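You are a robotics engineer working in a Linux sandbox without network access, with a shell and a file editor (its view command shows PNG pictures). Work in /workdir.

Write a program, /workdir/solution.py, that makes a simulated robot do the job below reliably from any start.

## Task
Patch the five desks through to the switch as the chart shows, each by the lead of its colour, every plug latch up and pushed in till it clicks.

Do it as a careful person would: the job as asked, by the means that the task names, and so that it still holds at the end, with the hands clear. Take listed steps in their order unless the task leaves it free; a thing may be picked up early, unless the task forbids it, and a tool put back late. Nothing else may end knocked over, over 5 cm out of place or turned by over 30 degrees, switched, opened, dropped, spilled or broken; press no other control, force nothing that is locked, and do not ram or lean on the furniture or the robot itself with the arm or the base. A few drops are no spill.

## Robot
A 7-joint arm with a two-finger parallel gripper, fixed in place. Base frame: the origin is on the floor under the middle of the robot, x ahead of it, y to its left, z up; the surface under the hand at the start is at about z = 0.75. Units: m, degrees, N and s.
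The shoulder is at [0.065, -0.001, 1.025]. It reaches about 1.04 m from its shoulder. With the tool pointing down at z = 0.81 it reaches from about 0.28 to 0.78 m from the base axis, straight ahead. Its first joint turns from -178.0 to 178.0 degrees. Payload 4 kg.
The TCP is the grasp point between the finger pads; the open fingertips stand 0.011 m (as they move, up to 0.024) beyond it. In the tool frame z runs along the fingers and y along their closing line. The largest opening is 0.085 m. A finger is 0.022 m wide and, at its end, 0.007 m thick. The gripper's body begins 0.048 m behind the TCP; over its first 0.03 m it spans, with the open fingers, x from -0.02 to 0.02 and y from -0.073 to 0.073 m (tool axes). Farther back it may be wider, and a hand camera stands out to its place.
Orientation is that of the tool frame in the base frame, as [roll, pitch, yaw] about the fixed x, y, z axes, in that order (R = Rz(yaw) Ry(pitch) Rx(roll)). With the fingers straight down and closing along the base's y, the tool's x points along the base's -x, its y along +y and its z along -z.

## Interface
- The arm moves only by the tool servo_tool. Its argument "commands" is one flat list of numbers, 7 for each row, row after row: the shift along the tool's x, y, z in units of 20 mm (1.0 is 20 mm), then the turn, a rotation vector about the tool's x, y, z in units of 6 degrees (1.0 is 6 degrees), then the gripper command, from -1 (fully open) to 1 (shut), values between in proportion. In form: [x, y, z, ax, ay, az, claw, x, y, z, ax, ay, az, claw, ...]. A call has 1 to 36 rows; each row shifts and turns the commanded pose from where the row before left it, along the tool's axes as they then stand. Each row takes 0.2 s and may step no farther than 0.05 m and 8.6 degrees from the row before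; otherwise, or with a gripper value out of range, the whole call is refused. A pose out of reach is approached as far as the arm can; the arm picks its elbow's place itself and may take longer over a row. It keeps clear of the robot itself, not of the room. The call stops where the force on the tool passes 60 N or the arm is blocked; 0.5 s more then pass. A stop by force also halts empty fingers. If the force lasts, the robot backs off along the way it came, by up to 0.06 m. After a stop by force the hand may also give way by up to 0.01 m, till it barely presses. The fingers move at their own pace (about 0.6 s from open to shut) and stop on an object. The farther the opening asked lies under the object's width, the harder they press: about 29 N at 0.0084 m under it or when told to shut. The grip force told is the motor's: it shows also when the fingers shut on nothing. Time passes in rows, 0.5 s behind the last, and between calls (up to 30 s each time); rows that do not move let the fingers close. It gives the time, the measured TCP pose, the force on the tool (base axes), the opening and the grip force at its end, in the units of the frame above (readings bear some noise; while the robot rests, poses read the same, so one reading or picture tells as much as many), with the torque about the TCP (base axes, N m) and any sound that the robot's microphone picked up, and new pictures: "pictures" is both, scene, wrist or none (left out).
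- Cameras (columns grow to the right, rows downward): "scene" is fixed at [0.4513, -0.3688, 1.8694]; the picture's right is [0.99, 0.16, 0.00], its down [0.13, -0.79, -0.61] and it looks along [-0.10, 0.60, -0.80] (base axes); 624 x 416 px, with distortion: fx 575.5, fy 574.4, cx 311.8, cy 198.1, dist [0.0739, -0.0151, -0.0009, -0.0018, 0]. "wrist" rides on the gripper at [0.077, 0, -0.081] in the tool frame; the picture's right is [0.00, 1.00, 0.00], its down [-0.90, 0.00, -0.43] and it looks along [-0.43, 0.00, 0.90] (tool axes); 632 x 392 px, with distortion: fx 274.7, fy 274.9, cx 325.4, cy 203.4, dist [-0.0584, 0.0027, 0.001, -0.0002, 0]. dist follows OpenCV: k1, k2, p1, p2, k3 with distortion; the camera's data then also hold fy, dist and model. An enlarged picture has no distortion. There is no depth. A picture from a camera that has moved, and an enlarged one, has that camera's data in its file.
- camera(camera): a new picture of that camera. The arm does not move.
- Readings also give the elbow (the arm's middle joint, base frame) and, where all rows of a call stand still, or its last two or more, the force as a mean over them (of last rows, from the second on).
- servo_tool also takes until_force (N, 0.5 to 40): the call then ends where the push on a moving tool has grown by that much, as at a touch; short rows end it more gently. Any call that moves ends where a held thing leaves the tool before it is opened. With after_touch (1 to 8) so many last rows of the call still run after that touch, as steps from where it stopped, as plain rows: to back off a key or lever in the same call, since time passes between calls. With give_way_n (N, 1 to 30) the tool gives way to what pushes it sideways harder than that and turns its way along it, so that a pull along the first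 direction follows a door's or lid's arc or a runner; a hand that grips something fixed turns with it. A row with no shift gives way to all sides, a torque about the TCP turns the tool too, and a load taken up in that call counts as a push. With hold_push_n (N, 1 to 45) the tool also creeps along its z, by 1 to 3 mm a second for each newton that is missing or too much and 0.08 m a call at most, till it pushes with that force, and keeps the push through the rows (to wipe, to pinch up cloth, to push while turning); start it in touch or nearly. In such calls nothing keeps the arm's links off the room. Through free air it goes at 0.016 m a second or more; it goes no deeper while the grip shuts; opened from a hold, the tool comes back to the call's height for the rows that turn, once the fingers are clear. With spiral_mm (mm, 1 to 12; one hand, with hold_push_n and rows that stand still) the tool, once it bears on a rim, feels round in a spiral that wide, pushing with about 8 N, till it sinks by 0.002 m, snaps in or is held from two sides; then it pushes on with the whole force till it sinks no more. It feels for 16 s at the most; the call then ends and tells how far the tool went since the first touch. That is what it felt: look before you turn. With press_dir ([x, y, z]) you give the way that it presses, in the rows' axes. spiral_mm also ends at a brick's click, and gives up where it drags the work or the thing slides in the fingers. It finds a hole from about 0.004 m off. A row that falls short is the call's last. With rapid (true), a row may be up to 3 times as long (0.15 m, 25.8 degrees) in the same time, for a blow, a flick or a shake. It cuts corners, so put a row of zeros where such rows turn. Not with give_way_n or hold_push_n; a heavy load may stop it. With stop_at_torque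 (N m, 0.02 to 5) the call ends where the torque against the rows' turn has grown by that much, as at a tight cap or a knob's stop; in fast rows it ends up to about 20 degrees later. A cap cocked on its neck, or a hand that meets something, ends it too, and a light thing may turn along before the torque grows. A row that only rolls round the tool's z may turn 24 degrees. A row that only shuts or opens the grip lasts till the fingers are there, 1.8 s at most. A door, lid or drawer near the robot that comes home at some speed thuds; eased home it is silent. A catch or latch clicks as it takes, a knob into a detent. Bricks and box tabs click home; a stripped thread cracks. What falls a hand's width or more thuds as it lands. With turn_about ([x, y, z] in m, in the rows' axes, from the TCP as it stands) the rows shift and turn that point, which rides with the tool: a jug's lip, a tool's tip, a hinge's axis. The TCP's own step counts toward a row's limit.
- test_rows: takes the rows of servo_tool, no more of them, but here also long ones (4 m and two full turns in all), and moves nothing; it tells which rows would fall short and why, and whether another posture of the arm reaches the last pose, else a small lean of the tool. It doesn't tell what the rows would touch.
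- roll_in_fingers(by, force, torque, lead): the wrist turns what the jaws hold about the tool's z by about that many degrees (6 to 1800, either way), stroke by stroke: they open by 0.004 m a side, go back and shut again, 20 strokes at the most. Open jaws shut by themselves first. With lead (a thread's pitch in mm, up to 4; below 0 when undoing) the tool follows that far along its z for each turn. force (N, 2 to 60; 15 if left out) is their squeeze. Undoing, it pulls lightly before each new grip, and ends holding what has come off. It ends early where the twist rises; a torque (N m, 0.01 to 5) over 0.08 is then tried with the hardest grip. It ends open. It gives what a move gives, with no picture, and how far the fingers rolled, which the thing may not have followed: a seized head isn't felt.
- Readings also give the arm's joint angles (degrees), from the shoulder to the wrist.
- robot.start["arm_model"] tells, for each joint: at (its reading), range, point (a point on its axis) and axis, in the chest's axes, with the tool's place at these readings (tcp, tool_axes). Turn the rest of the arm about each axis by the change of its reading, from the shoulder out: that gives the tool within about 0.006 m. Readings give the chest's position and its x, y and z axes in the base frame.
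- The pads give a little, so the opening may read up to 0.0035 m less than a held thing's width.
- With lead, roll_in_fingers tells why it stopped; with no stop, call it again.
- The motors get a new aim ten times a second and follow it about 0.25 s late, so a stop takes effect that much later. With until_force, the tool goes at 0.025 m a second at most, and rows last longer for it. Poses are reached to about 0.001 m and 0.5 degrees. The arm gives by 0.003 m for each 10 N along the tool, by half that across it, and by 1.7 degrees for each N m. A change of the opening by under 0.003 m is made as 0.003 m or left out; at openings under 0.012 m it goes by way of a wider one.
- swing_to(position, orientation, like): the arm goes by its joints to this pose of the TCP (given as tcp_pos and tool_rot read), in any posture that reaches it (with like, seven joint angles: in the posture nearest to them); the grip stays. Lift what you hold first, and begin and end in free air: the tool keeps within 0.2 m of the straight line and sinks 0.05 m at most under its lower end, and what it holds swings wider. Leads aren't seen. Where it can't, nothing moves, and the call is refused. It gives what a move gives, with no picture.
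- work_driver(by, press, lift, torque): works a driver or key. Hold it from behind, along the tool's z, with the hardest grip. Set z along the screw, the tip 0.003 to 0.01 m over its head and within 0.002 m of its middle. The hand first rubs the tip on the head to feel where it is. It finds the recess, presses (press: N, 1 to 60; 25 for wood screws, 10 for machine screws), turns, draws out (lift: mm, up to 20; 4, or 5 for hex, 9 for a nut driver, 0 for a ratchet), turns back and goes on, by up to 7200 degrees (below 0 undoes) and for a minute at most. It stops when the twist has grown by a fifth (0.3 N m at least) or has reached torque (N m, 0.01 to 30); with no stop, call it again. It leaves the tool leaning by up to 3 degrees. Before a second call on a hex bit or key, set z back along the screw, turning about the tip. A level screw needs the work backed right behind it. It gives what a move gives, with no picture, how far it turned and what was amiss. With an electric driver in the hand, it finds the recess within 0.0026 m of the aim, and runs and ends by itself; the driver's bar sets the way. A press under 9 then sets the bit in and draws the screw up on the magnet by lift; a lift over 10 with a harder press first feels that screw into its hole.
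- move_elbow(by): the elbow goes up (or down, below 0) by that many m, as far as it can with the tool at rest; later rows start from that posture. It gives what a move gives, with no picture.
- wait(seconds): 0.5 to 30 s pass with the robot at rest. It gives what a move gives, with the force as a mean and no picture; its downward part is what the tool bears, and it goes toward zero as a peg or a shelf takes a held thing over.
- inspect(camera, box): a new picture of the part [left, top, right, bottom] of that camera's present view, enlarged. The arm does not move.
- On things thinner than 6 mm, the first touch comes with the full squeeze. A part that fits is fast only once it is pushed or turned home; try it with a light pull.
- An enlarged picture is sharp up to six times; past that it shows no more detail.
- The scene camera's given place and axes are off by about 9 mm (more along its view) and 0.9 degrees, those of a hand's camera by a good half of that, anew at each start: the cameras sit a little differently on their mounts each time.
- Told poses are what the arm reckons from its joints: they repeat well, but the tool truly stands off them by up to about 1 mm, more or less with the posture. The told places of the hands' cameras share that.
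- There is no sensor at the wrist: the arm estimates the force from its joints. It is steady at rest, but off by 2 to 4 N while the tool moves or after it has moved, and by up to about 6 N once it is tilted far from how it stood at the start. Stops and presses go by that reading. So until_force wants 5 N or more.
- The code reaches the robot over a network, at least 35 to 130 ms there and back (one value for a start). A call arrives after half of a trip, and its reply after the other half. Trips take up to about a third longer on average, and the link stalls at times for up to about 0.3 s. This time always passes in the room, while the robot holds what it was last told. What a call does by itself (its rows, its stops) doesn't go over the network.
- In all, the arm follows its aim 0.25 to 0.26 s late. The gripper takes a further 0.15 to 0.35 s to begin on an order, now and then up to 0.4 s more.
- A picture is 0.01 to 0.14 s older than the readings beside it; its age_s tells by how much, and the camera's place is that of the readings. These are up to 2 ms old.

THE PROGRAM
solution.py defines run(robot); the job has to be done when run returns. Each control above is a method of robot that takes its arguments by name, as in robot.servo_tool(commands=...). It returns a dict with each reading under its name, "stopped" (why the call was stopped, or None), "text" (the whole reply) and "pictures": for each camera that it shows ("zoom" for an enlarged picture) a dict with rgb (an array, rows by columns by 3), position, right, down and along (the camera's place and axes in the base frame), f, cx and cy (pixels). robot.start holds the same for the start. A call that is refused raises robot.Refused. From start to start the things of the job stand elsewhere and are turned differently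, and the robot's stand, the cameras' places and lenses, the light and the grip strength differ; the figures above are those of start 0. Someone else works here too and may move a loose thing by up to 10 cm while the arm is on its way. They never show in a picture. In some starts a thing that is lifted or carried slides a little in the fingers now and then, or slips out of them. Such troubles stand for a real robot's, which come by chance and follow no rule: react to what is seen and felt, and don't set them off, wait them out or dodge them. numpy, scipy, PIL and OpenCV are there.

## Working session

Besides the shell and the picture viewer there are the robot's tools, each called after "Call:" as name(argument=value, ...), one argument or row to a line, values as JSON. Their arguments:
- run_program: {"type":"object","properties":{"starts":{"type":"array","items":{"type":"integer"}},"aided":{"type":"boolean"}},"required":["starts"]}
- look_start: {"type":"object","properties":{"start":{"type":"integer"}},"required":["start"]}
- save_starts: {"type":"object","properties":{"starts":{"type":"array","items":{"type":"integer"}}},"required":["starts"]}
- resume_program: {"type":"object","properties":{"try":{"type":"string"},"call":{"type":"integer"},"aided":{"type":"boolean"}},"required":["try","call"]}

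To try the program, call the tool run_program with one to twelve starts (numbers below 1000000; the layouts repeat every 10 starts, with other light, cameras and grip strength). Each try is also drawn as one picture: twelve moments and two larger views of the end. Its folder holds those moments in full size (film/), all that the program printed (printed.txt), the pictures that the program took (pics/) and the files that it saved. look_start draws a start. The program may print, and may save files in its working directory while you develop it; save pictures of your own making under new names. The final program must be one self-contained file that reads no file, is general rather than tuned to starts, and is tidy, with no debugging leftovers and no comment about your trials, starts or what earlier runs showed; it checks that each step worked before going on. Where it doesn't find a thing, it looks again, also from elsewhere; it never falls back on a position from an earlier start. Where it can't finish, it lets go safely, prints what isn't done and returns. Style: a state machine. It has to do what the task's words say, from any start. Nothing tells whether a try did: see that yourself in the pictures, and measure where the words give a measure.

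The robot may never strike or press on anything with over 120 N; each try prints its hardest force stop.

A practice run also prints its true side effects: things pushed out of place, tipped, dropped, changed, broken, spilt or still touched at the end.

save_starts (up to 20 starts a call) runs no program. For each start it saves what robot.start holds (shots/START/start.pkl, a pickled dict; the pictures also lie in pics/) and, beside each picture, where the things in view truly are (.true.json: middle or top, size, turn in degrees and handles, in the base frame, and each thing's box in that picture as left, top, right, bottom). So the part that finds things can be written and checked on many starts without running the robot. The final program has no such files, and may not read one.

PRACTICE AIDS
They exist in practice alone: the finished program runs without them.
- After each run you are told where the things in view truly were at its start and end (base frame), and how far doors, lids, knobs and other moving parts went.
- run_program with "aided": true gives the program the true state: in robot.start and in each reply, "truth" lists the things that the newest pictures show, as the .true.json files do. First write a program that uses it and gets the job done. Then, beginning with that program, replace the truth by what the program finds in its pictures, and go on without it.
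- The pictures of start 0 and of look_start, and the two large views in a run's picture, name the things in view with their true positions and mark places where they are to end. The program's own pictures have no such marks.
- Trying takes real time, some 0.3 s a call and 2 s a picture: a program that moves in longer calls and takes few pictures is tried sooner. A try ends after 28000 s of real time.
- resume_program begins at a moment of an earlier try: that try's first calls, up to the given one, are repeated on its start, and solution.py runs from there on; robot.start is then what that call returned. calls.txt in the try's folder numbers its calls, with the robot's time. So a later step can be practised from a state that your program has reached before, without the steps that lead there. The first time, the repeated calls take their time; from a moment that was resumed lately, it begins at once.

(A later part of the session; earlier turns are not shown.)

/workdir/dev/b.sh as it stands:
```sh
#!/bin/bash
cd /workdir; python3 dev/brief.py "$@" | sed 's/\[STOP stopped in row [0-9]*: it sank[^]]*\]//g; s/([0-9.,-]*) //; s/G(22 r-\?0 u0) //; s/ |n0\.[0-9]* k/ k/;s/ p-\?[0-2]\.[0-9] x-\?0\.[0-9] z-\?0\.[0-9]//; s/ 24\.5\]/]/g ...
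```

Call:
run_program(
  starts=[50,51,52,53,54,55,56,57,58,59,61,62],
  aided=true,
)

```text
start 50: the program ran to its end; ended at 904 s after 364 calls; force stops 0; side effects: none; picture: runs/016_start50/film.png
truly, at the start (base frame, m): yellow patch lead middle [0.587, 0.305, 0.753]; yellow plug middle [0.453, 0.385, 0.756], turned 62.0 degrees; yellow plug middle [0.472, 0.422, 0.756], turned 62.0 degrees; blue patch lead middle [0.447, 0.111, 0.753]; blue plug middle [0.34, 0.232, 0.756], turned 34.0 degrees; blue plug middle [0.375, 0.255, 0.756], turned 34.0 degrees; red patch lead middle [0.26, 0.569, 0.753]; red plug middle [0.363, 0.444, 0.756], turned -133.0 degrees; red plug middle [0.392, 0.475, 0.756], turned -133.0 degrees; green patch lead middle [0.116, 0.514, 0.753]; green plug middle [0.257, 0.434, 0.756], turned -112.0 degrees; green plug middle [0.272, 0.473, 0.756], turned -112.0 degrees; orange patch lead middle [0.147, 0.363, 0.752]; orange plug middle [0.287, 0.282, 0.756], turned -113.0 degrees; orange plug middle [0.303, 0.321, 0.756], turned -113.0 degrees
truly, at the end (base frame, m): yellow patch lead middle [0.319, 0.413, 0.763]; yellow plug middle [0.298, 0.622, 0.78], turned -44.0 degrees; yellow plug middle [0.537, 0.383, 0.78], turned -45.0 degrees; blue patch lead middle [0.312, 0.4, 0.765]; blue plug middle [0.325, 0.595, 0.78], turned -45.0 degrees; blue plug middle [0.51, 0.41, 0.78], turned -45.0 degrees; red patch lead middle [0.394, 0.373, 0.762]; red plug middle [0.59, 0.329, 0.78], turned -47.0 degrees; red plug middle [0.352, 0.568, 0.78], turned -45.0 degrees; green patch lead middle [0.368, 0.345, 0.763]; green plug middle [0.564, 0.356, 0.78], turned -46.0 degrees; green plug middle [0.379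, 0.541, 0.78], turned -44.0 degrees; orange patch lead middle [0.44, 0.282, 0.762]; orange plug middle [0.644, 0.275, 0.78], turned -45.0 degrees; orange plug middle [0.432, 0.487, 0.78], turned -44.0 degrees

start 51: the program ran to its end; ended at 992 s after 423 calls; force stops 0; side effects: none; picture: runs/016_start51/film.png
truly, at the start (base frame, m): yellow patch lead middle [0.483, 0.253, 0.754]; yellow plug middle [0.414, 0.399, 0.756], turned 16.0 degrees; yellow plug middle [0.454, 0.41, 0.756], turned 16.0 degrees; blue patch lead middle [0.61, 0.191, 0.753]; blue plug middle [0.484, 0.293, 0.756], turned 44.0 degrees; blue plug middle [0.514, 0.322, 0.756], turned 44.0 degrees; red patch lead middle [0.318, 0.61, 0.754]; red plug middle [0.416, 0.478, 0.756], turned -143.0 degrees; red plug middle [0.44, 0.51, 0.756], turned -135.0 degrees; green patch lead middle [0.246, 0.644, 0.754]; green plug middle [0.28, 0.49, 0.756], turned -155.0 degrees; green plug middle [0.347, 0.511, 0.756], turned -141.0 degrees; orange patch lead middle [0.226, 0.466, 0.753]; orange plug middle [0.292, 0.318, 0.756], turned -149.0 degrees; orange plug middle [0.327, 0.34, 0.756], turned -148.0 degrees
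truly, at the end (base frame, m): yellow patch lead middle [0.357, 0.438, 0.764]; yellow plug middle [0.334, 0.657, 0.78], turned -43.0 degrees; yellow plug middle [0.572, 0.419, 0.78], turned -47.0 degrees; blue patch lead middle [0.354, 0.43, 0.765]; blue plug middle [0.36, 0.63, 0.78], turned -45.0 degrees; blue plug middle [0.545, 0.445, 0.78], turned -46.0 degrees; red patch lead middle [0.399, 0.402, 0.762]; red plug middle [0.626, 0.365, 0.78], turned -47.0 degrees; red plug middle [0.387, 0.603, 0.78], turned -45.0 degrees; green patch lead middle [0.265, 0.381, 0.689]; green plug middle [0.262, 0.589, 0.758], turned 142.0 degrees; green plug middle [0.257, 0.334, 0.46], turned 50.0 degrees; orange patch lead middle [0.486, 0.307, 0.769]; orange plug middle [0.679, 0.311, 0.78], turned -47.0 degrees; orange plug middle [0.468, 0.522, 0.78], turned -43.0 degrees
Not done: green lead in 010
Not done: green lead in 3

start 52: the program ran to its end; ended at 1106 s after 424 calls; force stops 0; side effects: patch yellow lead a on the floor; patch yellow lead b on the floor; picture: runs/016_start52/film.png
truly, at the start (base frame, m): yellow patch lead middle [0.67, 0.162, 0.754]; yellow plug middle [0.58, 0.294, 0.756], turned 25.0 degrees; yellow plug middle [0.604, 0.31, 0.756], turned 33.0 degrees; blue patch lead middle [0.577, 0.153, 0.754]; blue plug middle [0.429, 0.2, 0.756], turned 57.0 degrees; blue plug middle [0.436, 0.244, 0.756], turned 62.0 degrees; red patch lead middle [0.224, 0.513, 0.755]; red plug middle [0.362, 0.427, 0.756], turned -112.0 degrees; red plug middle [0.378, 0.467, 0.757], turned -115.0 degrees; green patch lead middle [0.252, 0.547, 0.753]; green plug middle [0.269, 0.382, 0.756], turned -164.0 degrees; green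 plug middle [0.337, 0.407, 0.758], turned -161.0 degrees; orange patch lead middle [0.163, 0.35, 0.752]; orange plug middle [0.294, 0.256, 0.756], turned -118.0 degrees; orange plug middle [0.314, 0.293, 0.756], turned -118.0 degrees
truly, at the end (base frame, m): yellow patch lead middle [-0.149, 0.229, 0.029]; blue patch lead middle [0.351, 0.362, 0.761]; blue plug middle [0.36, 0.559, 0.78], turned -44.0 degrees; blue plug middle [0.545, 0.375, 0.78], turned -46.0 degrees; red patch lead middle [0.409, 0.32, 0.763]; red plug middle [0.626, 0.294, 0.78], turned -46.0 degrees; red plug middle [0.387, 0.533, 0.78], turned -44.0 degrees; green patch lead middle [0.399, 0.312, 0.764]; green plug middle [0.599, 0.321, 0.78], turned -45.0 degrees; green plug middle [0.414, 0.506, 0.78], turned -44.0 degrees; orange patch lead middle [0.473, 0.247, 0.764]; orange plug middle [0.679, 0.24, 0.78], turned -47.0 degrees; orange plug middle [0.468, 0.452, 0.78], turned -44.0 degrees
Not done: yellow lead in 007
Not done: yellow lead in 2

start 53: the program ran to its end; ended at 958 s after 409 calls; force stops 0; side effects: none; picture: runs/016_start53/film.png
truly, at the start (base frame, m): yellow patch lead middle [0.553, 0.195, 0.753]; yellow plug middle [0.417, 0.283, 0.756], turned 50.0 degrees; yellow plug middle [0.444, 0.315, 0.756], turned 50.0 degrees; blue patch lead middle [0.434, 0.209, 0.753]; blue plug middle [0.287, 0.254, 0.756], turned 80.0 degrees; blue plug middle [0.294, 0.295, 0.756], turned 80.0 degrees; red patch lead middle [0.166, 0.67, 0.753]; red plug middle [0.233, 0.539, 0.756], turned -169.0 degrees; red plug middle [0.274, 0.547, 0.756], turned -169.0 degrees; green patch lead middle [0.168, 0.513, 0.753]; green plug middle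 [0.263, 0.382, 0.756], turned -137.0 degrees; green plug middle [0.293, 0.411, 0.756], turned -137.0 degrees; orange patch lead middle [0.067, 0.356, 0.749]; orange plug middle [0.214, 0.291, 0.756], turned -107.0 degrees; orange plug middle [0.226, 0.331, 0.756], turned -107.0 degrees
truly, at the end (base frame, m): yellow patch lead middle [0.251, 0.411, 0.763]; yellow plug middle [0.227, 0.621, 0.78], turned -44.0 degrees; yellow plug middle [0.466, 0.383, 0.78], turned -47.0 degrees; blue patch lead middle [0.237, 0.404, 0.765]; blue plug middle [0.254, 0.595, 0.78], turned -45.0 degrees; blue plug middle [0.439, 0.41, 0.78], turned -45.0 degrees; red patch lead middle [-0.01, 0.51, 0.752]; red plug middle [0.144, 0.54, 0.756], turned -94.0 degrees; red plug middle [0.13, 0.56, 0.756], turned -107.0 degrees; green patch lead middle [0.328, 0.323, 0.77]; green plug middle [0.493, 0.356, 0.78], turned -46.0 degrees; green plug middle [0.308, 0.541, 0.78], turned -43.0 degrees; orange patch lead middle [0.369, 0.281, 0.762]; orange plug middle [0.574, 0.276, 0.78], turned -46.0 degrees; orange plug middle [0.362, 0.487, 0.78], turned -44.0 degrees
Not done: red lead in 009
Not done: red lead in 4

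start 54: the program ran to its end; ended at 1024 s after 401 calls; force stops 0; side effects: none; picture: runs/016_start54/film.png
truly, at the start (base frame, m): yellow patch lead middle [0.635, 0.203, 0.753]; yellow plug middle [0.49, 0.276, 0.756], turned 56.0 degrees; yellow plug middle [0.514, 0.311, 0.756], turned 56.0 degrees; blue patch lead middle [0.571, 0.059, 0.753]; blue plug middle [0.461, 0.178, 0.756], turned 35.0 degrees; blue plug middle [0.495, 0.202, 0.756], turned 35.0 degrees; red patch lead middle [0.252, 0.555, 0.753]; red plug middle [0.362, 0.436, 0.756], turned -130.0 degrees; red plug middle [0.389, 0.468, 0.756], turned -130.0 degrees; green patch lead middle [0.301, 0.451, 0.753]; green plug middle [0.39, 0.334, 0.756], turned -159.0 degrees; green plug middle [0.429, 0.349, 0.756], turned -159.0 degrees; orange patch lead middle [0.232, 0.377, 0.753]; orange plug middle [0.34, 0.257, 0.756], turned -130.0 degrees; orange plug middle [0.367, 0.289, 0.756], turned -130.0 degrees
truly, at the end (base frame, m): yellow patch lead middle [0.359, 0.371, 0.761]; yellow plug middle [0.334, 0.586, 0.78], turned -44.0 degrees; yellow plug middle [0.572, 0.348, 0.78], turned -47.0 degrees; blue patch lead middle [0.351, 0.362, 0.763]; blue plug middle [0.36, 0.559, 0.78], turned -44.0 degrees; blue plug middle [0.545, 0.375, 0.781], turned -47.0 degrees; red patch lead middle [0.411, 0.319, 0.762]; red plug middle [0.626, 0.294, 0.78], turned -46.0 degrees; red plug middle [0.387, 0.533, 0.78], turned -44.0 degrees; green patch lead middle [0.418, 0.297, 0.769]; green plug middle [0.599, 0.321, 0.78], turned -45.0 degrees; green plug middle [0.414, 0.506, 0.78], turned -45.0 degrees; orange patch lead middle [0.453, 0.289, 0.767]; orange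 plug middle [0.679, 0.24, 0.78], turned -47.0 degrees; orange plug middle [0.468, 0.452, 0.78], turned -44.0 degrees

start 55: the program ran to its end; ended at 984 s after 410 calls; force stops 0; side effects: none; picture: runs/016_start55/film.png
truly, at the start (base frame, m): yellow patch lead middle [0.603, -0.126, 0.753]; yellow plug middle [0.546, 0.02, 0.756], turned 24.0 degrees; yellow plug middle [0.584, 0.037, 0.756], turned 24.0 degrees; blue patch lead middle [0.37, -0.124, 0.752]; blue plug middle [0.434, 0.024, 0.756], turned -31.0 degrees; blue plug middle [0.47, 0.003, 0.756], turned -31.0 degrees; red patch lead middle [0.632, 0.365, 0.753]; red plug middle [0.608, 0.21, 0.756], turned 169.0 degrees; red plug middle [0.649, 0.202, 0.756], turned 169.0 degrees; green patch lead middle [0.475, 0.395, 0.754]; green plug middle [0.472, 0.235, 0.756], turned -175.0 degrees; green plug middle [0.499, 0.234, 0.756], turned -178.0 degrees; orange patch lead middle [0.427, 0.279, 0.753]; orange plug middle [0.399, 0.116, 0.756], turned 177.0 degrees; orange plug middle [0.441, 0.122, 0.756], turned 176.0 degrees
truly, at the end (base frame, m): yellow patch lead middle [0.515, 0.169, 0.763]; yellow plug middle [0.65, 0.329, 0.78], turned -90.0 degrees; yellow plug middle [0.65, -0.009, 0.78], turned -90.0 degrees; blue patch lead middle [0.505, 0.158, 0.761]; blue plug middle [0.65, 0.291, 0.78], turned -89.0 degrees; blue plug middle [0.65, 0.03, 0.78], turned -91.0 degrees; red patch lead middle [0.517, 0.079, 0.761]; red plug middle [0.65, -0.084, 0.78], turned -91.0 degrees; red plug middle [0.65, 0.253, 0.78], turned -89.0 degrees; green patch lead middle [0.504, 0.081, 0.762]; green plug middle [0.65, -0.047, 0.78], turned -90.0 degrees;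 green plug middle [0.65, 0.215, 0.78], turned -89.0 degrees; orange patch lead middle [0.509, -0.01, 0.763]; orange plug middle [0.65, -0.16, 0.78], turned -92.0 degrees; orange plug middle [0.65, 0.139, 0.78], turned -89.0 degrees

start 56: the program ran to its end; ended at 1018 s after 406 calls; force stops 0; side effects: none; picture: runs/016_start56/film.png
truly, at the start (base frame, m): yellow patch lead middle [0.563, 0.216, 0.753]; yellow plug middle [0.451, 0.333, 0.756], turned 36.0 degrees; yellow plug middle [0.485, 0.358, 0.756], turned 36.0 degrees; blue patch lead middle [0.427, 0.118, 0.753]; blue plug middle [0.285, 0.196, 0.756], turned 54.0 degrees; blue plug middle [0.31, 0.23, 0.756], turned 54.0 degrees; red patch lead middle [0.245, 0.482, 0.753]; red plug middle [0.376, 0.382, 0.756], turned -108.0 degrees; red plug middle [0.389, 0.422, 0.756], turned -108.0 degrees; green patch lead middle [0.097, 0.541, 0.754]; green plug middle [0.158, 0.399, 0.756], turned -136.0 degrees; green plug middle [0.225, 0.428, 0.756], turned -137.0 degrees; orange patch lead middle [0.151, 0.429, 0.753]; orange plug middle [0.258, 0.309, 0.756], turned -128.0 degrees; orange plug middle [0.286, 0.34, 0.756], turned -132.0 degrees; patch chart middle [0.594, 0.572, 0.883], turned -45.0 degrees
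truly, at the end (base frame, m): yellow patch lead middle [0.288, 0.374, 0.762]; yellow plug middle [0.263, 0.587, 0.78], turned -45.0 degrees; yellow plug middle [0.502, 0.348, 0.78], turned -45.0 degrees; blue patch lead middle [0.278, 0.364, 0.764]; blue plug middle [0.289, 0.56, 0.78], turned -45.0 degrees; blue plug middle [0.475, 0.374, 0.78], turned -45.0 degrees; red patch lead middle [0.338, 0.323, 0.764]; red plug middle [0.555, 0.294, 0.78], turned -47.0 degrees; red plug middle [0.317, 0.532, 0.78], turned -44.0 degrees; green patch lead middle [0.335, 0.307, 0.764]; green plug middle [0.528, 0.32, 0.78], turned -45.0 degrees; green plug middle [0.343, 0.506, 0.78], turned -44.0 degrees; orange patch lead middle [0.405, 0.246, 0.763]; orange plug middle [0.609, 0.24, 0.78], turned -45.0 degrees; orange plug middle [0.397, 0.452, 0.78], turned -44.0 degrees

start 57: the program ran to its end; ended at 981 s after 400 calls; force stops 0; side effects: none; picture: runs/016_start57/film.png
truly, at the start (base frame, m): yellow patch lead middle [0.537, 0.365, 0.753]; yellow plug middle [0.403, 0.443, 0.756], turned 65.0 degrees; yellow plug middle [0.421, 0.481, 0.756], turned 65.0 degrees; blue patch lead middle [0.356, 0.221, 0.753]; blue plug middle [0.247, 0.341, 0.756], turned 35.0 degrees; blue plug middle [0.282, 0.365, 0.756], turned 35.0 degrees; red patch lead middle [0.162, 0.746, 0.753]; red plug middle [0.233, 0.607, 0.756], turned -156.0 degrees; red plug middle [0.272, 0.624, 0.756], turned -156.0 degrees; green patch lead middle [0.148, 0.579, 0.753]; green plug middle [0.229, 0.439, 0.756], turned -142.0 degrees; green plug middle [0.262, 0.465, 0.756], turned -142.0 degrees; orange patch lead middle [0.001, 0.623, 0.753]; orange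 plug middle [0.082, 0.483, 0.756], turned -143.0 degrees; orange plug middle [0.115, 0.509, 0.756], turned -143.0 degrees
truly, at the end (base frame, m): yellow patch lead middle [0.211, 0.521, 0.762]; yellow plug middle [0.192, 0.728, 0.78], turned -44.0 degrees; yellow plug middle [0.431, 0.489, 0.78], turned -46.0 degrees; blue patch lead middle [0.205, 0.508, 0.765]; blue plug middle [0.219, 0.701, 0.78], turned -45.0 degrees; blue plug middle [0.404, 0.516, 0.78], turned -45.0 degrees; red patch lead middle [0.266, 0.461, 0.765]; red plug middle [0.484, 0.435, 0.78], turned -46.0 degrees; red plug middle [0.246, 0.674, 0.78], turned -43.0 degrees; green patch lead middle [0.255, 0.456, 0.764]; green plug middle [0.458, 0.462, 0.78], turned -45.0 degrees; green plug middle [0.273, 0.647, 0.78], turned -45.0 degrees; orange patch lead middle [-0.017, 0.74, 0.753]; orange plug middle [0.072, 0.563, 0.756], turned -128.0 degrees; orange plug middle [0.169, 0.848, 0.756], turned -71.0 degrees
Not done: orange lead in 012
Not done: orange lead in 6

start 58: the program ran to its end; ended at 1179 s after 446 calls; force stops 0; side effects: none; picture: runs/016_start58/film.png
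truly, at the start (base frame, m): yellow patch lead middle [0.625, 0.266, 0.753]; yellow plug middle [0.486, 0.336, 0.756], turned 67.0 degrees; yellow plug middle [0.503, 0.375, 0.756], turned 67.0 degrees; blue patch lead middle [0.41, 0.187, 0.753]; blue plug middle [0.309, 0.313, 0.756], turned 31.0 degrees; blue plug middle [0.345, 0.335, 0.756], turned 31.0 degrees; red patch lead middle [0.238, 0.582, 0.754]; red plug middle [0.365, 0.48, 0.756], turned -122.0 degrees; red plug middle [0.385, 0.515, 0.756], turned -123.0 degrees; green patch lead middle [0.227, 0.583, 0.755]; green plug middle [0.261, 0.43, 0.756], turned -151.0 degrees; green plug middle [0.307, 0.438, 0.756], turned -159.0 degrees; orange patch lead middle [0.095, 0.501, 0.753]; orange plug middle [0.188, 0.37, 0.756], turned -137.0 degrees; orange plug middle [0.219, 0.398, 0.756], turned -137.0 degrees
truly, at the end (base frame, m): yellow patch lead middle [0.284, 0.447, 0.761]; yellow plug middle [0.263, 0.657, 0.78], turned -44.0 degrees; yellow plug middle [0.501, 0.418, 0.78], turned -46.0 degrees; blue patch lead middle [0.279, 0.434, 0.763]; blue plug middle [0.29, 0.63, 0.78], turned -44.0 degrees; blue plug middle [0.474, 0.445, 0.78], turned -46.0 degrees; red patch lead middle [0.342, 0.389, 0.76]; red plug middle [0.555, 0.365, 0.78], turned -46.0 degrees; red plug middle [0.317, 0.603, 0.78], turned -44.0 degrees; green patch lead middle [0.335, 0.377, 0.767]; green plug middle [0.528, 0.392, 0.78], turned -45.0 degrees; green plug middle [0.343, 0.577, 0.78], turned -45.0 degrees; orange patch lead middle [0.407, 0.313, 0.764]; orange plug middle [0.609, 0.311, 0.78], turned -46.0 degrees; orange plug middle [0.397, 0.523, 0.78], turned -44.0 degrees

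start 59: the program ran to its end; ended at 1154 s after 446 calls; force stops 0; side effects: patch blue lead a is still touched; picture: runs/016_start59/film.png
truly, at the start (base frame, m): yellow patch lead middle [0.625, -0.08, 0.753]; yellow plug middle [0.57, 0.064, 0.756], turned 28.0 degrees; yellow plug middle [0.608, 0.084, 0.756], turned 28.0 degrees; blue patch lead middle [0.35, -0.108, 0.75]; blue plug middle [0.407, 0.044, 0.756], turned -28.0 degrees; blue plug middle [0.444, 0.024, 0.756], turned -28.0 degrees; red patch lead middle [0.64, 0.338, 0.753]; red plug middle [0.607, 0.187, 0.756], turned 161.0 degrees; red plug middle [0.647, 0.174, 0.756], turned 161.0 degrees; green patch lead middle [0.503, 0.298, 0.753]; green plug middle [0.499, 0.136, 0.756], turned -174.0 degrees; green plug middle [0.541, 0.141, 0.756], turned -174.0 degrees; orange patch lead middle [0.421, 0.335, 0.753]; orange plug middle [0.419, 0.174, 0.756], turned -173.0 degrees; orange plug middle [0.461, 0.179, 0.756], turned -173.0 degrees
truly, at the end (base frame, m): yellow patch lead middle [0.515, 0.166, 0.765]; yellow plug middle [0.65, 0.329, 0.78], turned -89.0 degrees; yellow plug middle [0.65, -0.008, 0.78], turned -91.0 degrees; blue patch lead middle [0.3, 0.058, 0.028]; blue plug middle [0.163, 0.027, 0.093], turned -67.0 degrees; blue plug middle [0.167, -0.045, 0.053], turned -55.0 degrees; red patch lead middle [0.52, 0.1, 0.765]; red plug middle [0.65, -0.084, 0.78], turned -92.0 degrees; red plug middle [0.65, 0.253, 0.78], turned -88.0 degrees; green patch lead middle [0.46, 0.295, 0.76]; green plug middle [0.398, 0.163, 0.76], turned -138.0 degrees; green plug middle [0.65, 0.215, 0.78], turned -90.0 degrees; orange patch lead middle [0.511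, -0.001, 0.768]; orange plug middle [0.65, -0.16, 0.78], turned -92.0 degrees; orange plug middle [0.65, 0.139, 0.78], turned -89.0 degrees
Not done: blue lead in 008
Not done: blue lead in 1
Not done: green lead in 3

start 61: the program ran to its end; ended at 1132 s after 465 calls; force stops 0; side effects: patch green lead a on the floor; patch green lead b on the floor; picture: runs/016_start61/film.png
truly, at the start (base frame, m): yellow patch lead middle [0.483, 0.253, 0.754]; yellow plug middle [0.414, 0.399, 0.756], turned 16.0 degrees; yellow plug middle [0.454, 0.41, 0.756], turned 16.0 degrees; blue patch lead middle [0.61, 0.191, 0.753]; blue plug middle [0.484, 0.293, 0.756], turned 44.0 degrees; blue plug middle [0.514, 0.322, 0.756], turned 44.0 degrees; red patch lead middle [0.318, 0.61, 0.754]; red plug middle [0.416, 0.478, 0.756], turned -143.0 degrees; red plug middle [0.44, 0.51, 0.756], turned -135.0 degrees; green patch lead middle [0.246, 0.644, 0.754]; green plug middle [0.28, 0.49, 0.756], turned -155.0 degrees; green plug middle [0.347, 0.511, 0.756], turned -141.0 degrees; orange patch lead middle [0.226, 0.466, 0.753]; orange plug middle [0.292, 0.318, 0.756], turned -149.0 degrees; orange plug middle [0.327, 0.34, 0.756], turned -148.0 degrees
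truly, at the end (base frame, m): yellow patch lead middle [0.355, 0.44, 0.761]; yellow plug middle [0.333, 0.657, 0.78], turned -44.0 degrees; yellow plug middle [0.572, 0.418, 0.78], turned -46.0 degrees; blue patch lead middle [0.352, 0.432, 0.764]; blue plug middle [0.36, 0.63, 0.78], turned -44.0 degrees; blue plug middle [0.546, 0.445, 0.78], turned -45.0 degrees; red patch lead middle [0.41, 0.39, 0.761]; red plug middle [0.626, 0.365, 0.78], turned -46.0 degrees; red plug middle [0.387, 0.603, 0.78], turned -44.0 degrees; green patch lead middle [-0.058, 0.482, 0.004]; orange patch lead middle [0.475, 0.254, 0.759]; orange plug middle [0.68, 0.311, 0.78], turned -46.0 degrees; orange plug middle [0.367, 0.444, 0.757], turned 9.0 degrees
Not done: green lead in 010
Not done: green lead in 3
Not done: orange lead in 012

start 62: the program ran to its end; ended at 1021 s after 402 calls; force stops 0; side effects: none; picture: runs/016_start62/film.png
truly, at the start (base frame, m): yellow patch lead middle [0.67, 0.162, 0.754]; yellow plug middle [0.58, 0.294, 0.756], turned 25.0 degrees; yellow plug middle [0.604, 0.31, 0.756], turned 33.0 degrees; blue patch lead middle [0.577, 0.153, 0.754]; blue plug middle [0.429, 0.2, 0.756], turned 57.0 degrees; blue plug middle [0.436, 0.244, 0.756], turned 62.0 degrees; red patch lead middle [0.224, 0.513, 0.755]; red plug middle [0.362, 0.427, 0.756], turned -112.0 degrees; red plug middle [0.378, 0.467, 0.757], turned -115.0 degrees; green patch lead middle [0.252, 0.547, 0.753]; green plug middle [0.269, 0.382, 0.756], turned -164.0 degrees; green plug middle [0.337, 0.407, 0.758], turned -161.0 degrees; orange patch lead middle [0.163, 0.35, 0.752]; orange plug middle [0.294, 0.256, 0.756], turned -118.0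 degrees; orange plug middle [0.314, 0.293, 0.756], turned -118.0 degrees
truly, at the end (base frame, m): yellow patch lead middle [0.367, 0.378, 0.764]; yellow plug middle [0.572, 0.347, 0.78], turned -46.0 degrees; yellow plug middle [0.333, 0.586, 0.78], turned -44.0 degrees; blue patch lead middle [0.347, 0.367, 0.76]; blue plug middle [0.36, 0.56, 0.78], turned -44.0 degrees; blue plug middle [0.545, 0.375, 0.78], turned -46.0 degrees; red patch lead middle [0.41, 0.32, 0.764]; red plug middle [0.626, 0.294, 0.78], turned -46.0 degrees; red plug middle [0.387, 0.533, 0.78], turned -44.0 degrees; green patch lead middle [0.403, 0.307, 0.766]; green plug middle [0.599, 0.321, 0.78], turned -45.0 degrees; green plug middle [0.414, 0.506, 0.78], turned -45.0 degrees; orange patch lead middle [0.474, 0.247, 0.762]; orange plug middle [0.68, 0.24, 0.78], turned -46.0 degrees; orange plug middle [0.468, 0.452, 0.78], turned -44.0 degrees
```

```bash
cd /workdir; W=200 dev/b.sh 016_start50 016_start51 016_start52 016_start53 016_start57 016_start59 016_start61
```

```text
===== 016_start50
24 INS red>4 -40 s0.95 k1.9 h-0 lay [-198 -320 0.] -105 [-228.3 -436.1] |a0.64 k0.8 m10 P17! S0.3k1.9(s0.66)
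58 INS red>009 70 s0.83 k-0.5 ERR[-1.2, -0.9, 1.8] y87.0 t86 h-0 g12.0 >TURN_O >CHOOSE
78 INS red>009 -40 s0.95 k2.1 h-0 |a0.67 k1.1 m6 P17 P24! S0.1k2.0
109 INS ora>012 -20 s0.94 k2.0 h-0 lay [-270 60 0.] 65 [-150 313 0.] |a0.51 p-4.3 x-0.1 z-0.9 k1.0 m5 P17 P24 P31! S-0.1k2.1 [SHORT ['row 1']]
146 INS ora>6 -65 s0.94 k1.8 h-0 |a0.50 k1.1 m8 P17! S0.1k1.7(s0.68)
175 INS gre>010 -20 s0.94 k2.1 h-0 lay [-270 40 0.] 61 [-107.7 338.8] |a0.63 p-0.6 x0.2 z-1.0 k1.1 m8 P17! S0.2k1.9 [SHORT ['row 1']]
211 INS gre>3 -60 s0.93 k2.1 h-0 |a0.56 p-2.4 x0.2 z-1.1 k1.1 m7 P17! S0.4k1.9(s0.68)
240 INS yel>007 150 s0.95 k2.1 h-0 lay [-270 80 0.] 68 [-133.2 413.] |a0.65 k1.1 m9 P17! S-0.1k1.6
275 INS yel>2 -35 s0.92 k2.2 h-0 |a0.63 p-6.2 x0.1 z0.2 k1.0 m9 P17! S0.1k1.9
304 INS blu>008 125 s0.92 k1.8 h4 lay [-270 180 0.] 81 [-230.4 437.] |a0.72 k0.3 m7 P17! S-0.2k2.0
338 INS blu>1 -50 s0.93 k1.9 h4 |a0.64 p-4.3 x0.3 z0.5 k0.8 m11 P17! S5.8k2.5(s0.47) [time 903.8 calls 364 rounds 12]
===== 016_start51
 [SHORT ['row 11 (row 11: joint 4 at its end (1 is at the shoulder); short by 0.004 m and 3.] [SHORT ['row 17 (row 17: joint 4 at its end (1 is at the shoulder); short by 0.003 m and 4.]
26 INS red>4 -50 s0.96 k1.8 h-0 lay [-270 -40 0.] -72 [-168.5 -343.5] [SHORT ["row 19 (row 19: the arm would meet the robot's body; short by 0.007 m and 1.0 degr] |a0.65 k1.1 m11 P17! S0.1k1.8 [SHORT 
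61 INS red>009 80 s0.92 k-0.2 ERR[-0.1, 0.6, 2.4] y-0.6 t90 h3 |a0.69 p0.2 x-0.1 z-1.5 k1.1 m6 P17! S0.2k1.6
89 INS ora>6 -60 s0.94 k1.9 h-0 lay [-270 -300 0.] -84 [-256 -439.3] |a0.61 k0.9 m8 P17! S-0.1k1.6 [SHORT ['row 1']]
123 INS ora>012 115 s0.93 k2.1 G(22 r0 u30) h-0 |a0.61 p-4.6 x-0.1 z-0.9 k1.0 m9 P17! S0.1k1.8
153 INS yel>2 105 s0.95 k2.1 h-0 lay [-270 -180 0.] -71 [-197.5 -387.7] |a0.58 k1.3 m7 P17! S-0.1k1.9 [SHORT ['row 1']]
188 INS yel>007 150 s0.92 k1.9 h3 |a0.68 k0.6 m7 P17! S0.7k1.4
216 INS blu>008 130 s0.74 k1.9 cov G(22 r0 u24) h-0 lay [-270 140 0.] 73 [-182.9 427.1] >SET_DO >CHOOSE
237 INS blu>008 105 s0.91 k2.1 h0 lay [-270 140 0.] 73 [-182.9 427.1] |a0.80 p-2.4 x-0.1 z-1.4 k0.6 m8 P17! S0.7k1.3
270 INS blu>1 -35 s0.91 k2.3 h4 |a0.66 p0.6 x0.6 z1.2 k1.3 m0  sp7 P17! S0.0k1.7
301 INS gre>3 100 s0.83 k-0.1 ERR[0.8, -0.4, 2.1] y-92.0 t94 h4 g12.1 >TURN_O >CHOOSE
321 INS gre>3 95 s0.90 k-0.2 ERR[-0.2, 0.0, 2.3] y6.4 t89 h-0 g12.1 >TURN_O >CHOOSE
342 INS gre>3 90 s0.86 k-0.2 ERR[-0.6, 0.7, 2.2] y1.8 t89 h-0 g12.1 >TURN_O >CHOOSE
363 INS gre>3 100 s0.87 k-0.5 ERR[-0.4, -0.2, 2.1] y-1.4 t90 h-0 g12.1 >TURN_O >CHOOSE
384 INS gre>3 95 s0.90 k-0.2 ERR[-0.7, -0.7, 1.9] y123.8 t86 h-0 g12.1 >TURN_O >CHOOSE
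405 INS gre>3 80 s0.95 k-0.1 ERR[-0.6, -0.1, 2.2] y150.0 t85 h-0 g12.1 >TURN_O >CHOOSE [time 992.1 calls 423 rounds 16]
===== 016_start52
26 INS blu>1 150 s0.91 k1.7 h-1 lay [-270 -40 0.] -80 [-225.7 -296.2] [SHORT ["row 17 (row 17: the arm would meet the robot's body; short by 0.006 m and 0.0 degr] |a0.70 k1.0 m9 P17! S0.3k2.0 [SHORT [
61 INS blu>008 145 s0.95 k1.3 G(22 r0 u48) ERR[-1.4, -1.5, 7.9] y-3.4 t93 h-1 |a0.45 p-13.0 x1.2 z5.5 k-0.1 ERR[6.1, 0.4, -8.3] y0.8 t90 m-6 >ENTER m0 sp4 P17 P24 P31 P38 CHECKS >CHOOSE
102 INS blu>008 75 s0.94 k1.4 h-1 |a0.69 p5.2 x0.3 z1.7 k0.5 NONOSE m2 sp10 P17! S0.4k1.9
133 INS ora>6 -25 s0.93 k1.9 h-1 lay [-270 -40 0.] -60 [-71.2 -387.1] [SHORT ["row 25 (row 25: the arm would meet the robot's body; short by 0.01 m and 2.0 degre] [SHORT ["row 1 (row 1: the arm would 
170 INS ora>012 150 s0.96 k-0.4 ERR[0.3, -0.3, 1.3] y-178.8 t90 h3 |a0.60 p-0.5 x0.7 z2.6 k0.1 ERR[0.2, 0.4, 2.7] y179.8 t89 >TURN_O >CHOOSE
197 INS ora>012 115 s0.95 k2.4 h-1 |a0.58 k1.1 m9 P17! S-0.5k1.9
227 INS yel>007 25 s0.98 k0.0 ERR[0.5, 0.0, 0.4] y179.9 t95 h5 lay [-270 200 0.] 77 [-216.6 434.] |a0.65 p-4.6 x0.1 z1.0 k0.0 ERR[0.9, 0.6, 1.3] y-179.4 t95 >TURN_O >CHOOSE
259 INS yel>007 5 s0.96 k-0.1 ERR[-0.2, 1.1, 3.2] y-178.4 t93 h-1 lay [-270 200 0.] 77 [-216.6 434.] [SHORT ['row 33 (row 33: joint 3, 6 at its end (1 is at the shoulder); short by 0.013 m and] >SET_D
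284 INS red>009 -25 s0.93 k1.8 h-1 lay [-270 200 0.] 77 [-216.6 434.] |a0.69 p3.0 x0.5 z0.4 k0.9 m7 P17 P24! S0.4k1.9
319 INS red>4 -30 s0.90 k2.1 G(22 r0 u24) h-1 |a0.67 p-4.0 x0.3 z0.6 k1.0 m5 P17 P24 P31! S-0.1k1.9
351 INS gre>010 -65 s0.90 k2.1 h-1 lay [-270 200 0.] 77 [-221.1 414.5] |a0.55 k1.1 m7 P17 P24! S-0.0k2.0
386 INS gre>3 -60 s0.92 k2.1 h-1 |a0.55 p-6.9 x0.7 z3.2 k0.2 NONOSE m11 P17! S0.4k1.7
415 TOW yel>007 26 s0.00 tow None
423 TOW yel>007 29 s0.00 tow None [time 1105.8 calls 424 rounds 16]
===== 016_start53
26 INS yel>2 140 s0.96 k2.2 h-0 lay [-270 -120 0.] -78 [-218.4 -354.4] [SHORT ["row 16 (row 16: the arm would meet the robot's body; short by 0.008 m and 1.0 degr] |a0.54 p-4.6 x-0.4 z-1.0 k1.5 m8 P17
61 INS yel>007 150 s0.93 k2.1 G(22 r0 u18) h-0 |a0.53 k0.8 m8 P17! S-0.3k1.9(s0.67)
91 INS ora>6 -10 s0.94 k1.9 h-0 lay [-270 -140 0.] -81 [-224.8 -436.6] [SHORT ["row 24 (row 24: the arm would meet the robot's body; short by 0.016 m and 3.0 degr] [SHORT ["row 1 (row 1: the arm would
126 INS ora>012 130 s0.83 k-0.2 cov G(22 r0 u48) ERR[-1.8, -1.1, 1.8] y24.2 t90 h-0 g9.2 >CHOOSE
139 INS ora>012 130 s0.94 k2.0 h0 >SET_DO >CHOOSE [STOP stopped in row 8: the arm was blocked; the commanded pose is now the measured one]
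161 INS ora>012 125 s0.90 k2.7 cov None >TOW tow [-238. 38.7] 8 [-274.3 -32.6] -12 h0 g4.1
179 INS ora>012 120 s0.94 k2.1 h-0 |a0.55 k1.0 m5 P17 P24! S-0.2k1.9
210 INS gre>3 -45 s0.94 k2.1 h-0 lay [-270 -160 0.] -65 [-160.1 -395.6] [SHORT ["row 15 (row 15: the arm would meet the robot's body; short by 0.015 m and 4.0 degr] |a0.81 k0.9 m8 P17 P24! S0.2k2.0 [S
246 INS gre>010 110 s0.90 k1.7 None >TOW tow [-265.1 -126.5] 18 [-258.1 -306.3] 16 h-0 g4.1
264 INS gre>010 155 s0.93 k1.8 h-0 |a0.50 k1.4 m8 P17! S-0.1k2.2
294 INS red>009 -80 s0.90 k2.0 None >TOW tow [ -4.8 296.7] 24 [-236.6 359.] 67 h-0 g4.1
312 INS blu>008 165 s0.77 k2.0 cov G(19 r0 u0) h1 lay [-252 160 0.] 87 [-240.1 419.7] >SET_DO >CHOOSE
334 INS blu>008 160 s0.83 k2.2 cov G(22 r0 u48) ERR[-2.6, -1.5, 12.0] y-0.4 t89 h6 g4.1 >CHOOSE
347 INS blu>008 155 s0.88 k2.3 G(19 r0 u0) ERR[-1.5, 0.2, 3.0] y1.2 t93 h0 lay [-252 160 0.] 87 [-240.1 419.7] |a0.72 p-8.3 x-0.1 z0.5 k1.1 ERR[-0.4, -0.8, 1.9] y-0.2 t98 m8 P17 P24! S-0.1k2.2
383 INS blu>1 -10 s0.93 k2.0 h-0 |a0.64 k0.9 m8 P17! S-0.2k2.0 [time 958.4 calls 409 rounds 16]
===== 016_start57
 [SHORT ['row 11 (row 11: joint 4 at its end (1 is at the shoulder); short by 0.006 m and 5.] [SHORT ['row 12 (row 12: joint 4 at its end (1 is at the shoulder); short by 0.003 m and 7.]
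24 INS yel>007 155 s0.93 k2.0 h0 lay [-270 40 0.] 82 [-223.8 376.9] |a0.56 p-6.6 x0.0 z-0.8 k-0.1 m-0  sp8 P17! S-0.2k1.4(s0.65)
60 INS yel>2 -30 s0.94 k2.0 h0 |a0.58 k0.8 m5 P17 P24! S-0.0k1.7
90 INS red>4 -65 s0.93 k1.7 h-0 lay [-198 -320 0.] -89 [-195 -440 0.] [SHORT ['row 10 (row 10: joint 4 at its end (1 is at the shoulder); short by 0.011 m and 3.] |a0.62 p-6.6 x-0.1 z-1.0 k1.2 m0  sp7
126 INS red>009 75 s0.96 k1.9 h-0 |a0.72 k0.3 m9 P17! S-0.3k1.8
154 INS gre>010 -50 s0.72 k1.7 cov G(22 r0 u18) h-0 lay [-270 -0 0.] 77 [-199.3 312.1] >SET_DO >CHOOSE
175 INS blu>008 125 s0.92 k1.8 h10 >CHOOSE
185 INS gre>010 -10 s0.96 k1.7 h-0 lay [-270 -0 0.] 77 [-199.3 312.1] |a0.59 k0.9 m1  sp8 P17! S-0.1k1.6
221 INS gre>3 -45 s0.91 k2.0 G(22 r0 u12) h0 |a0.60 k1.1 m7 P17! S-0.2k1.9
251 INS blu>1 120 s0.90 k1.9 h0 lay [-270 -180 0.] -50 [-116.3 -364.3] [SHORT ["row 6 (row 6: the arm would meet the robot's body; short by 0.012 m and 4.0 degree] |a0.75 k1.1 m9 P17! S0.1k1.9 [SHORT 
286 TOW blu>008 180 s0.93 tow [-300.4 -99.7] 10 [-231.7 -172.3] -1 h0 g4.0
302 INS blu>008 -175 s0.94 k2.0 h0 |a0.72 k0.0 m0  sp8 P17! S-0.2k1.2
333 INS ora>012 -55 s0.92 k1.8 cov G(22 r0 u6) h-0 lay [-252 -200 0.] 67 [-86 185.8] >SET_DO >CHOOSE [SHORT ['row 10 (row 10: joint 4 at its end (1 is at the shoulder); short by 0.028 m and 4.]
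357 TOW ora>6 -80 s0.90 tow [-302.9 299.8] 14 [-169.1 258.6] -49 h-0 g2.9
373 TOW ora>6 -95 s0.96 tow [-297.3 267.4] 10 [-197.8 256.8] -36 h0 g4.0
388 TOW ora>6 -75 s0.95 tow [-174. 210.8] 18 [-232.3 381.1] 29 h0 g4.0 [time 980.5 calls 400 rounds 16]
===== 016_start59
24 INS red>4 -105 s0.93 k1.9 h-0 lay [-252 -240 0.] -94 [-265.8 -439.5] |a0.77 k1.1 m8 P17! S-0.2k2.2(s0.66)
58 INS red>009 55 s0.93 k2.0 None >TOW tow [-234. -142.] 10 [-211.2 -239.3] 24 h-0 g3.8
76 INS red>009 85 s0.93 k1.9 h-0 |a0.76 k1.3 m2 sp8 P17 P24! S-0.1k2.2
109 INS gre>010 -80 s0.94 k2.2 h-0 lay [-162 320 0.] 113 [-208.9 430.5] >SET_DO >CHOOSE
129 INS ora>6 -85 s0.93 k2.2 h0 lay [-216 -120 0.] -55 [-9.7 -415.] |a0.65 k1.5 m1  sp8 P17! S0.4k1.9(s0.67) [SHORT ['row 1']]
167 INS ora>012 120 s0.96 k-0.1 G(22 r0 u48) ERR[-2.2, 0.1, 10.5] y-179.3 t95 h-0 g9.0 >CHOOSE
180 INS ora>012 125 s0.95 k-0.1 G(22 r0 u30) ERR[-2.2, 0.1, 12.3] y179.3 t100 h-0 [heard thud, thud, thud [0.0, -2.4, -0.3]] |a0.54 p-13.7 x0.3 z4.6 k0.0 NOJACK ERR[-1.9, -0.3, 7.4] y-179.8 t102 >TURN
208 INS ora>012 135 s0.96 k1.9 h-0 |a0.52 k0.8 m8 P17! S0.8k2.0
238 INS yel>2 115 s0.96 k2.1 h-0 lay [-270 -180 0.] -86 [-255.8 -379.5] |a0.60 k1.3 m8 P17! S-0.2k2.0
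272 INS yel>007 95 s0.97 k2.1 h4 |a0.62 p0.2 x0.6 z1.6 k1.0 m-1  sp7 P17! S-0.1k1.8
303 INS gre>3 -85 s0.91 k2.2 cov h-0 lay [-270 -180 0.] -86 [-254.4 -399.4] >SET_DO >CHOOSE
324 INS gre>010 -75 s0.96 k2.0 h0 lay [-270 -20 0.] 81 [-222.4 296.4] [SHORT ['row 23 (row 23: joint 1, 5 at its end (1 is at the shoulder); short by 0.017 m and] [SHORT ['row 1 (row 1: joint 1, 5 at 
354 INS gre>3 -40 s0.95 k1.4 ERR[-0.9, -0.5, 5.8] y-0.3 t78 h-0 lay [-270 -180 0.] -86 [-254.4 -399.4] |a0.62 p0.5 x1.3 z4.3 k0.3 NONOSE ERR[-1.9, -0.5, 1.7] y0.1 t78 m2 sp6 P17 P24 P31 P38 CHECKS >CH
396 INS gre>010 95 s0.93 k1.4 ERR[-1.9, -0.7, 4.7] y0.3 t74 h-0 lay [-270 140 0.] 85 [-247.5 378.9] |a0.58 p7.7 x0.7 z2.3 k0.9 ERR[-3.4, -1.3, 2.6] y0.2 t81 m10 P17 P24 P31! S0.3k1.9
432 INS gre>3 -35 s0.96 k-2.6 ERR[-0.9, 0.8, 3.6] y-4.7 t83 h-0 g18.2 >CHOOSE [time 1153.7 calls 445 rounds 16]
===== 016_start61
 [SHORT ['row 12 (row 12: joint 4 at its end (1 is at the shoulder); short by 0.006 m and 6.] [SHORT ['row 17 (row 17: joint 4 at its end (1 is at the shoulder); short by 0.002 m and 4.]
24 INS red>4 -50 s0.95 k1.8 ERR[1.8, 0.7, -0.2] y-0.5 t90 h-0 lay [-270 -40 0.] -72 [-169 -343.6] [heard thud [-0.4, 1.1, -2.5]] [SHORT ["row 13 (row 13: the arm would meet the robot's body; short by 
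60 INS red>009 135 s0.95 k-0.9 ERR[-0.7, 0.1, 2.4] y1.0 t90 h0 |a0.37 p-6.5 x0.2 z0.8 k-0.4 m1 sp1 >ALIGN |a0.40 p3.7 x0.3 z-0.2 k-0.5 ERR[-0.6, 0.4, 0.9] y80.7 t83 m1 sp2 >ALIGN |a0.41 k-0.2 ERR[-0.8
100 INS red>009 100 s0.95 k2.2 h-0 |a0.59 k1.1 m8 P17! S0.0k1.9
129 INS yel>2 100 s0.96 k2.1 h-0 lay [-270 -60 0.] -54 [-84.1 -320.4] [SHORT ['row 2 (row 2: joint 5 at its end (1 is at the shoulder); short by 0.006 m and 1.0 ] [SHORT ['row 1 (row 1: joint 5 at its
163 INS yel>007 145 s0.92 k2.0 h-0 |a0.65 p-3.3 x0.3 z1.8 k-0.3 m8 P17! S0.3k1.1
191 INS blu>008 135 s0.93 k2.0 cov h-0 lay [-270 -120 0.] 57 [-52.6 215.7] |a0.66 k0.3 m1  sp8 P17! S0.2k1.5
228 INS blu>1 -75 s0.96 k-0.2 ERR[1.3, -1.1, 1.4] y178.4 t90 h-0 |a0.61 k-0.5 ERR[-0.2, -1.7, 0.6] y179.9 t90 m1  sp8 P17 P24 P31 P38 S0.4k0.0 >REGRIP >PUSH P17 P24 P31 P38 [STOP stopped in row 9: the
293 INS blu>1 -15 s0.87 ERR[-6.4, -10.1, 30.9] y7.0 t97 >CHOOSE
300 TOW blu>1 -15 s0.87 tow [-53.1 -50.2] 8 [-114.3 1.4] 17 h0 g7.6
316 INS blu>1 -5 s0.95 k2.0 h-0 |a0.74 k1.4 m8 P17! S0.4k1.9
346 TOW gre>3 -105 s0.95 tow [-159.5 247.] 24 [-191.2 484.9] 57 h0 g3.2
362 TOW gre>010 -100 s0.92 tow [-123.4 254.1] 28 [-256.3 500.5] 54 h0 g4.1
377 INS gre>3 5 s0.93 k0.0 ERR[1.3, 0.2, 0.5] y-179.2 t92 h0 lay [-270 -80 0.] -77 [-208.6 -353.2] [SHORT ["row 7 (row 7: the arm would meet the robot's body; short by 0.016 m and 3.0 degree] [SHORT [
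406 INS ora>6 -45 s0.95 k2.0 h4 lay [-270 -100 0.] -80 [-215.3 -415.3] [SHORT ["row 6 (row 6: the arm would meet the robot's body; short by 0.005 m and 1.0 degree] [SHORT ["row 1 (row 1: the arm would
438 INS ora>012 135 s0.86 k-0.1 cov ERR[-0.8, 0.7, 0.8] y-23.6 t90 h-0 |a0.50 p-2.4 x0.1 z2.0 k0.2 >TURN_O >CHOOSE [time 1132.3 calls 463 rounds 16]
```

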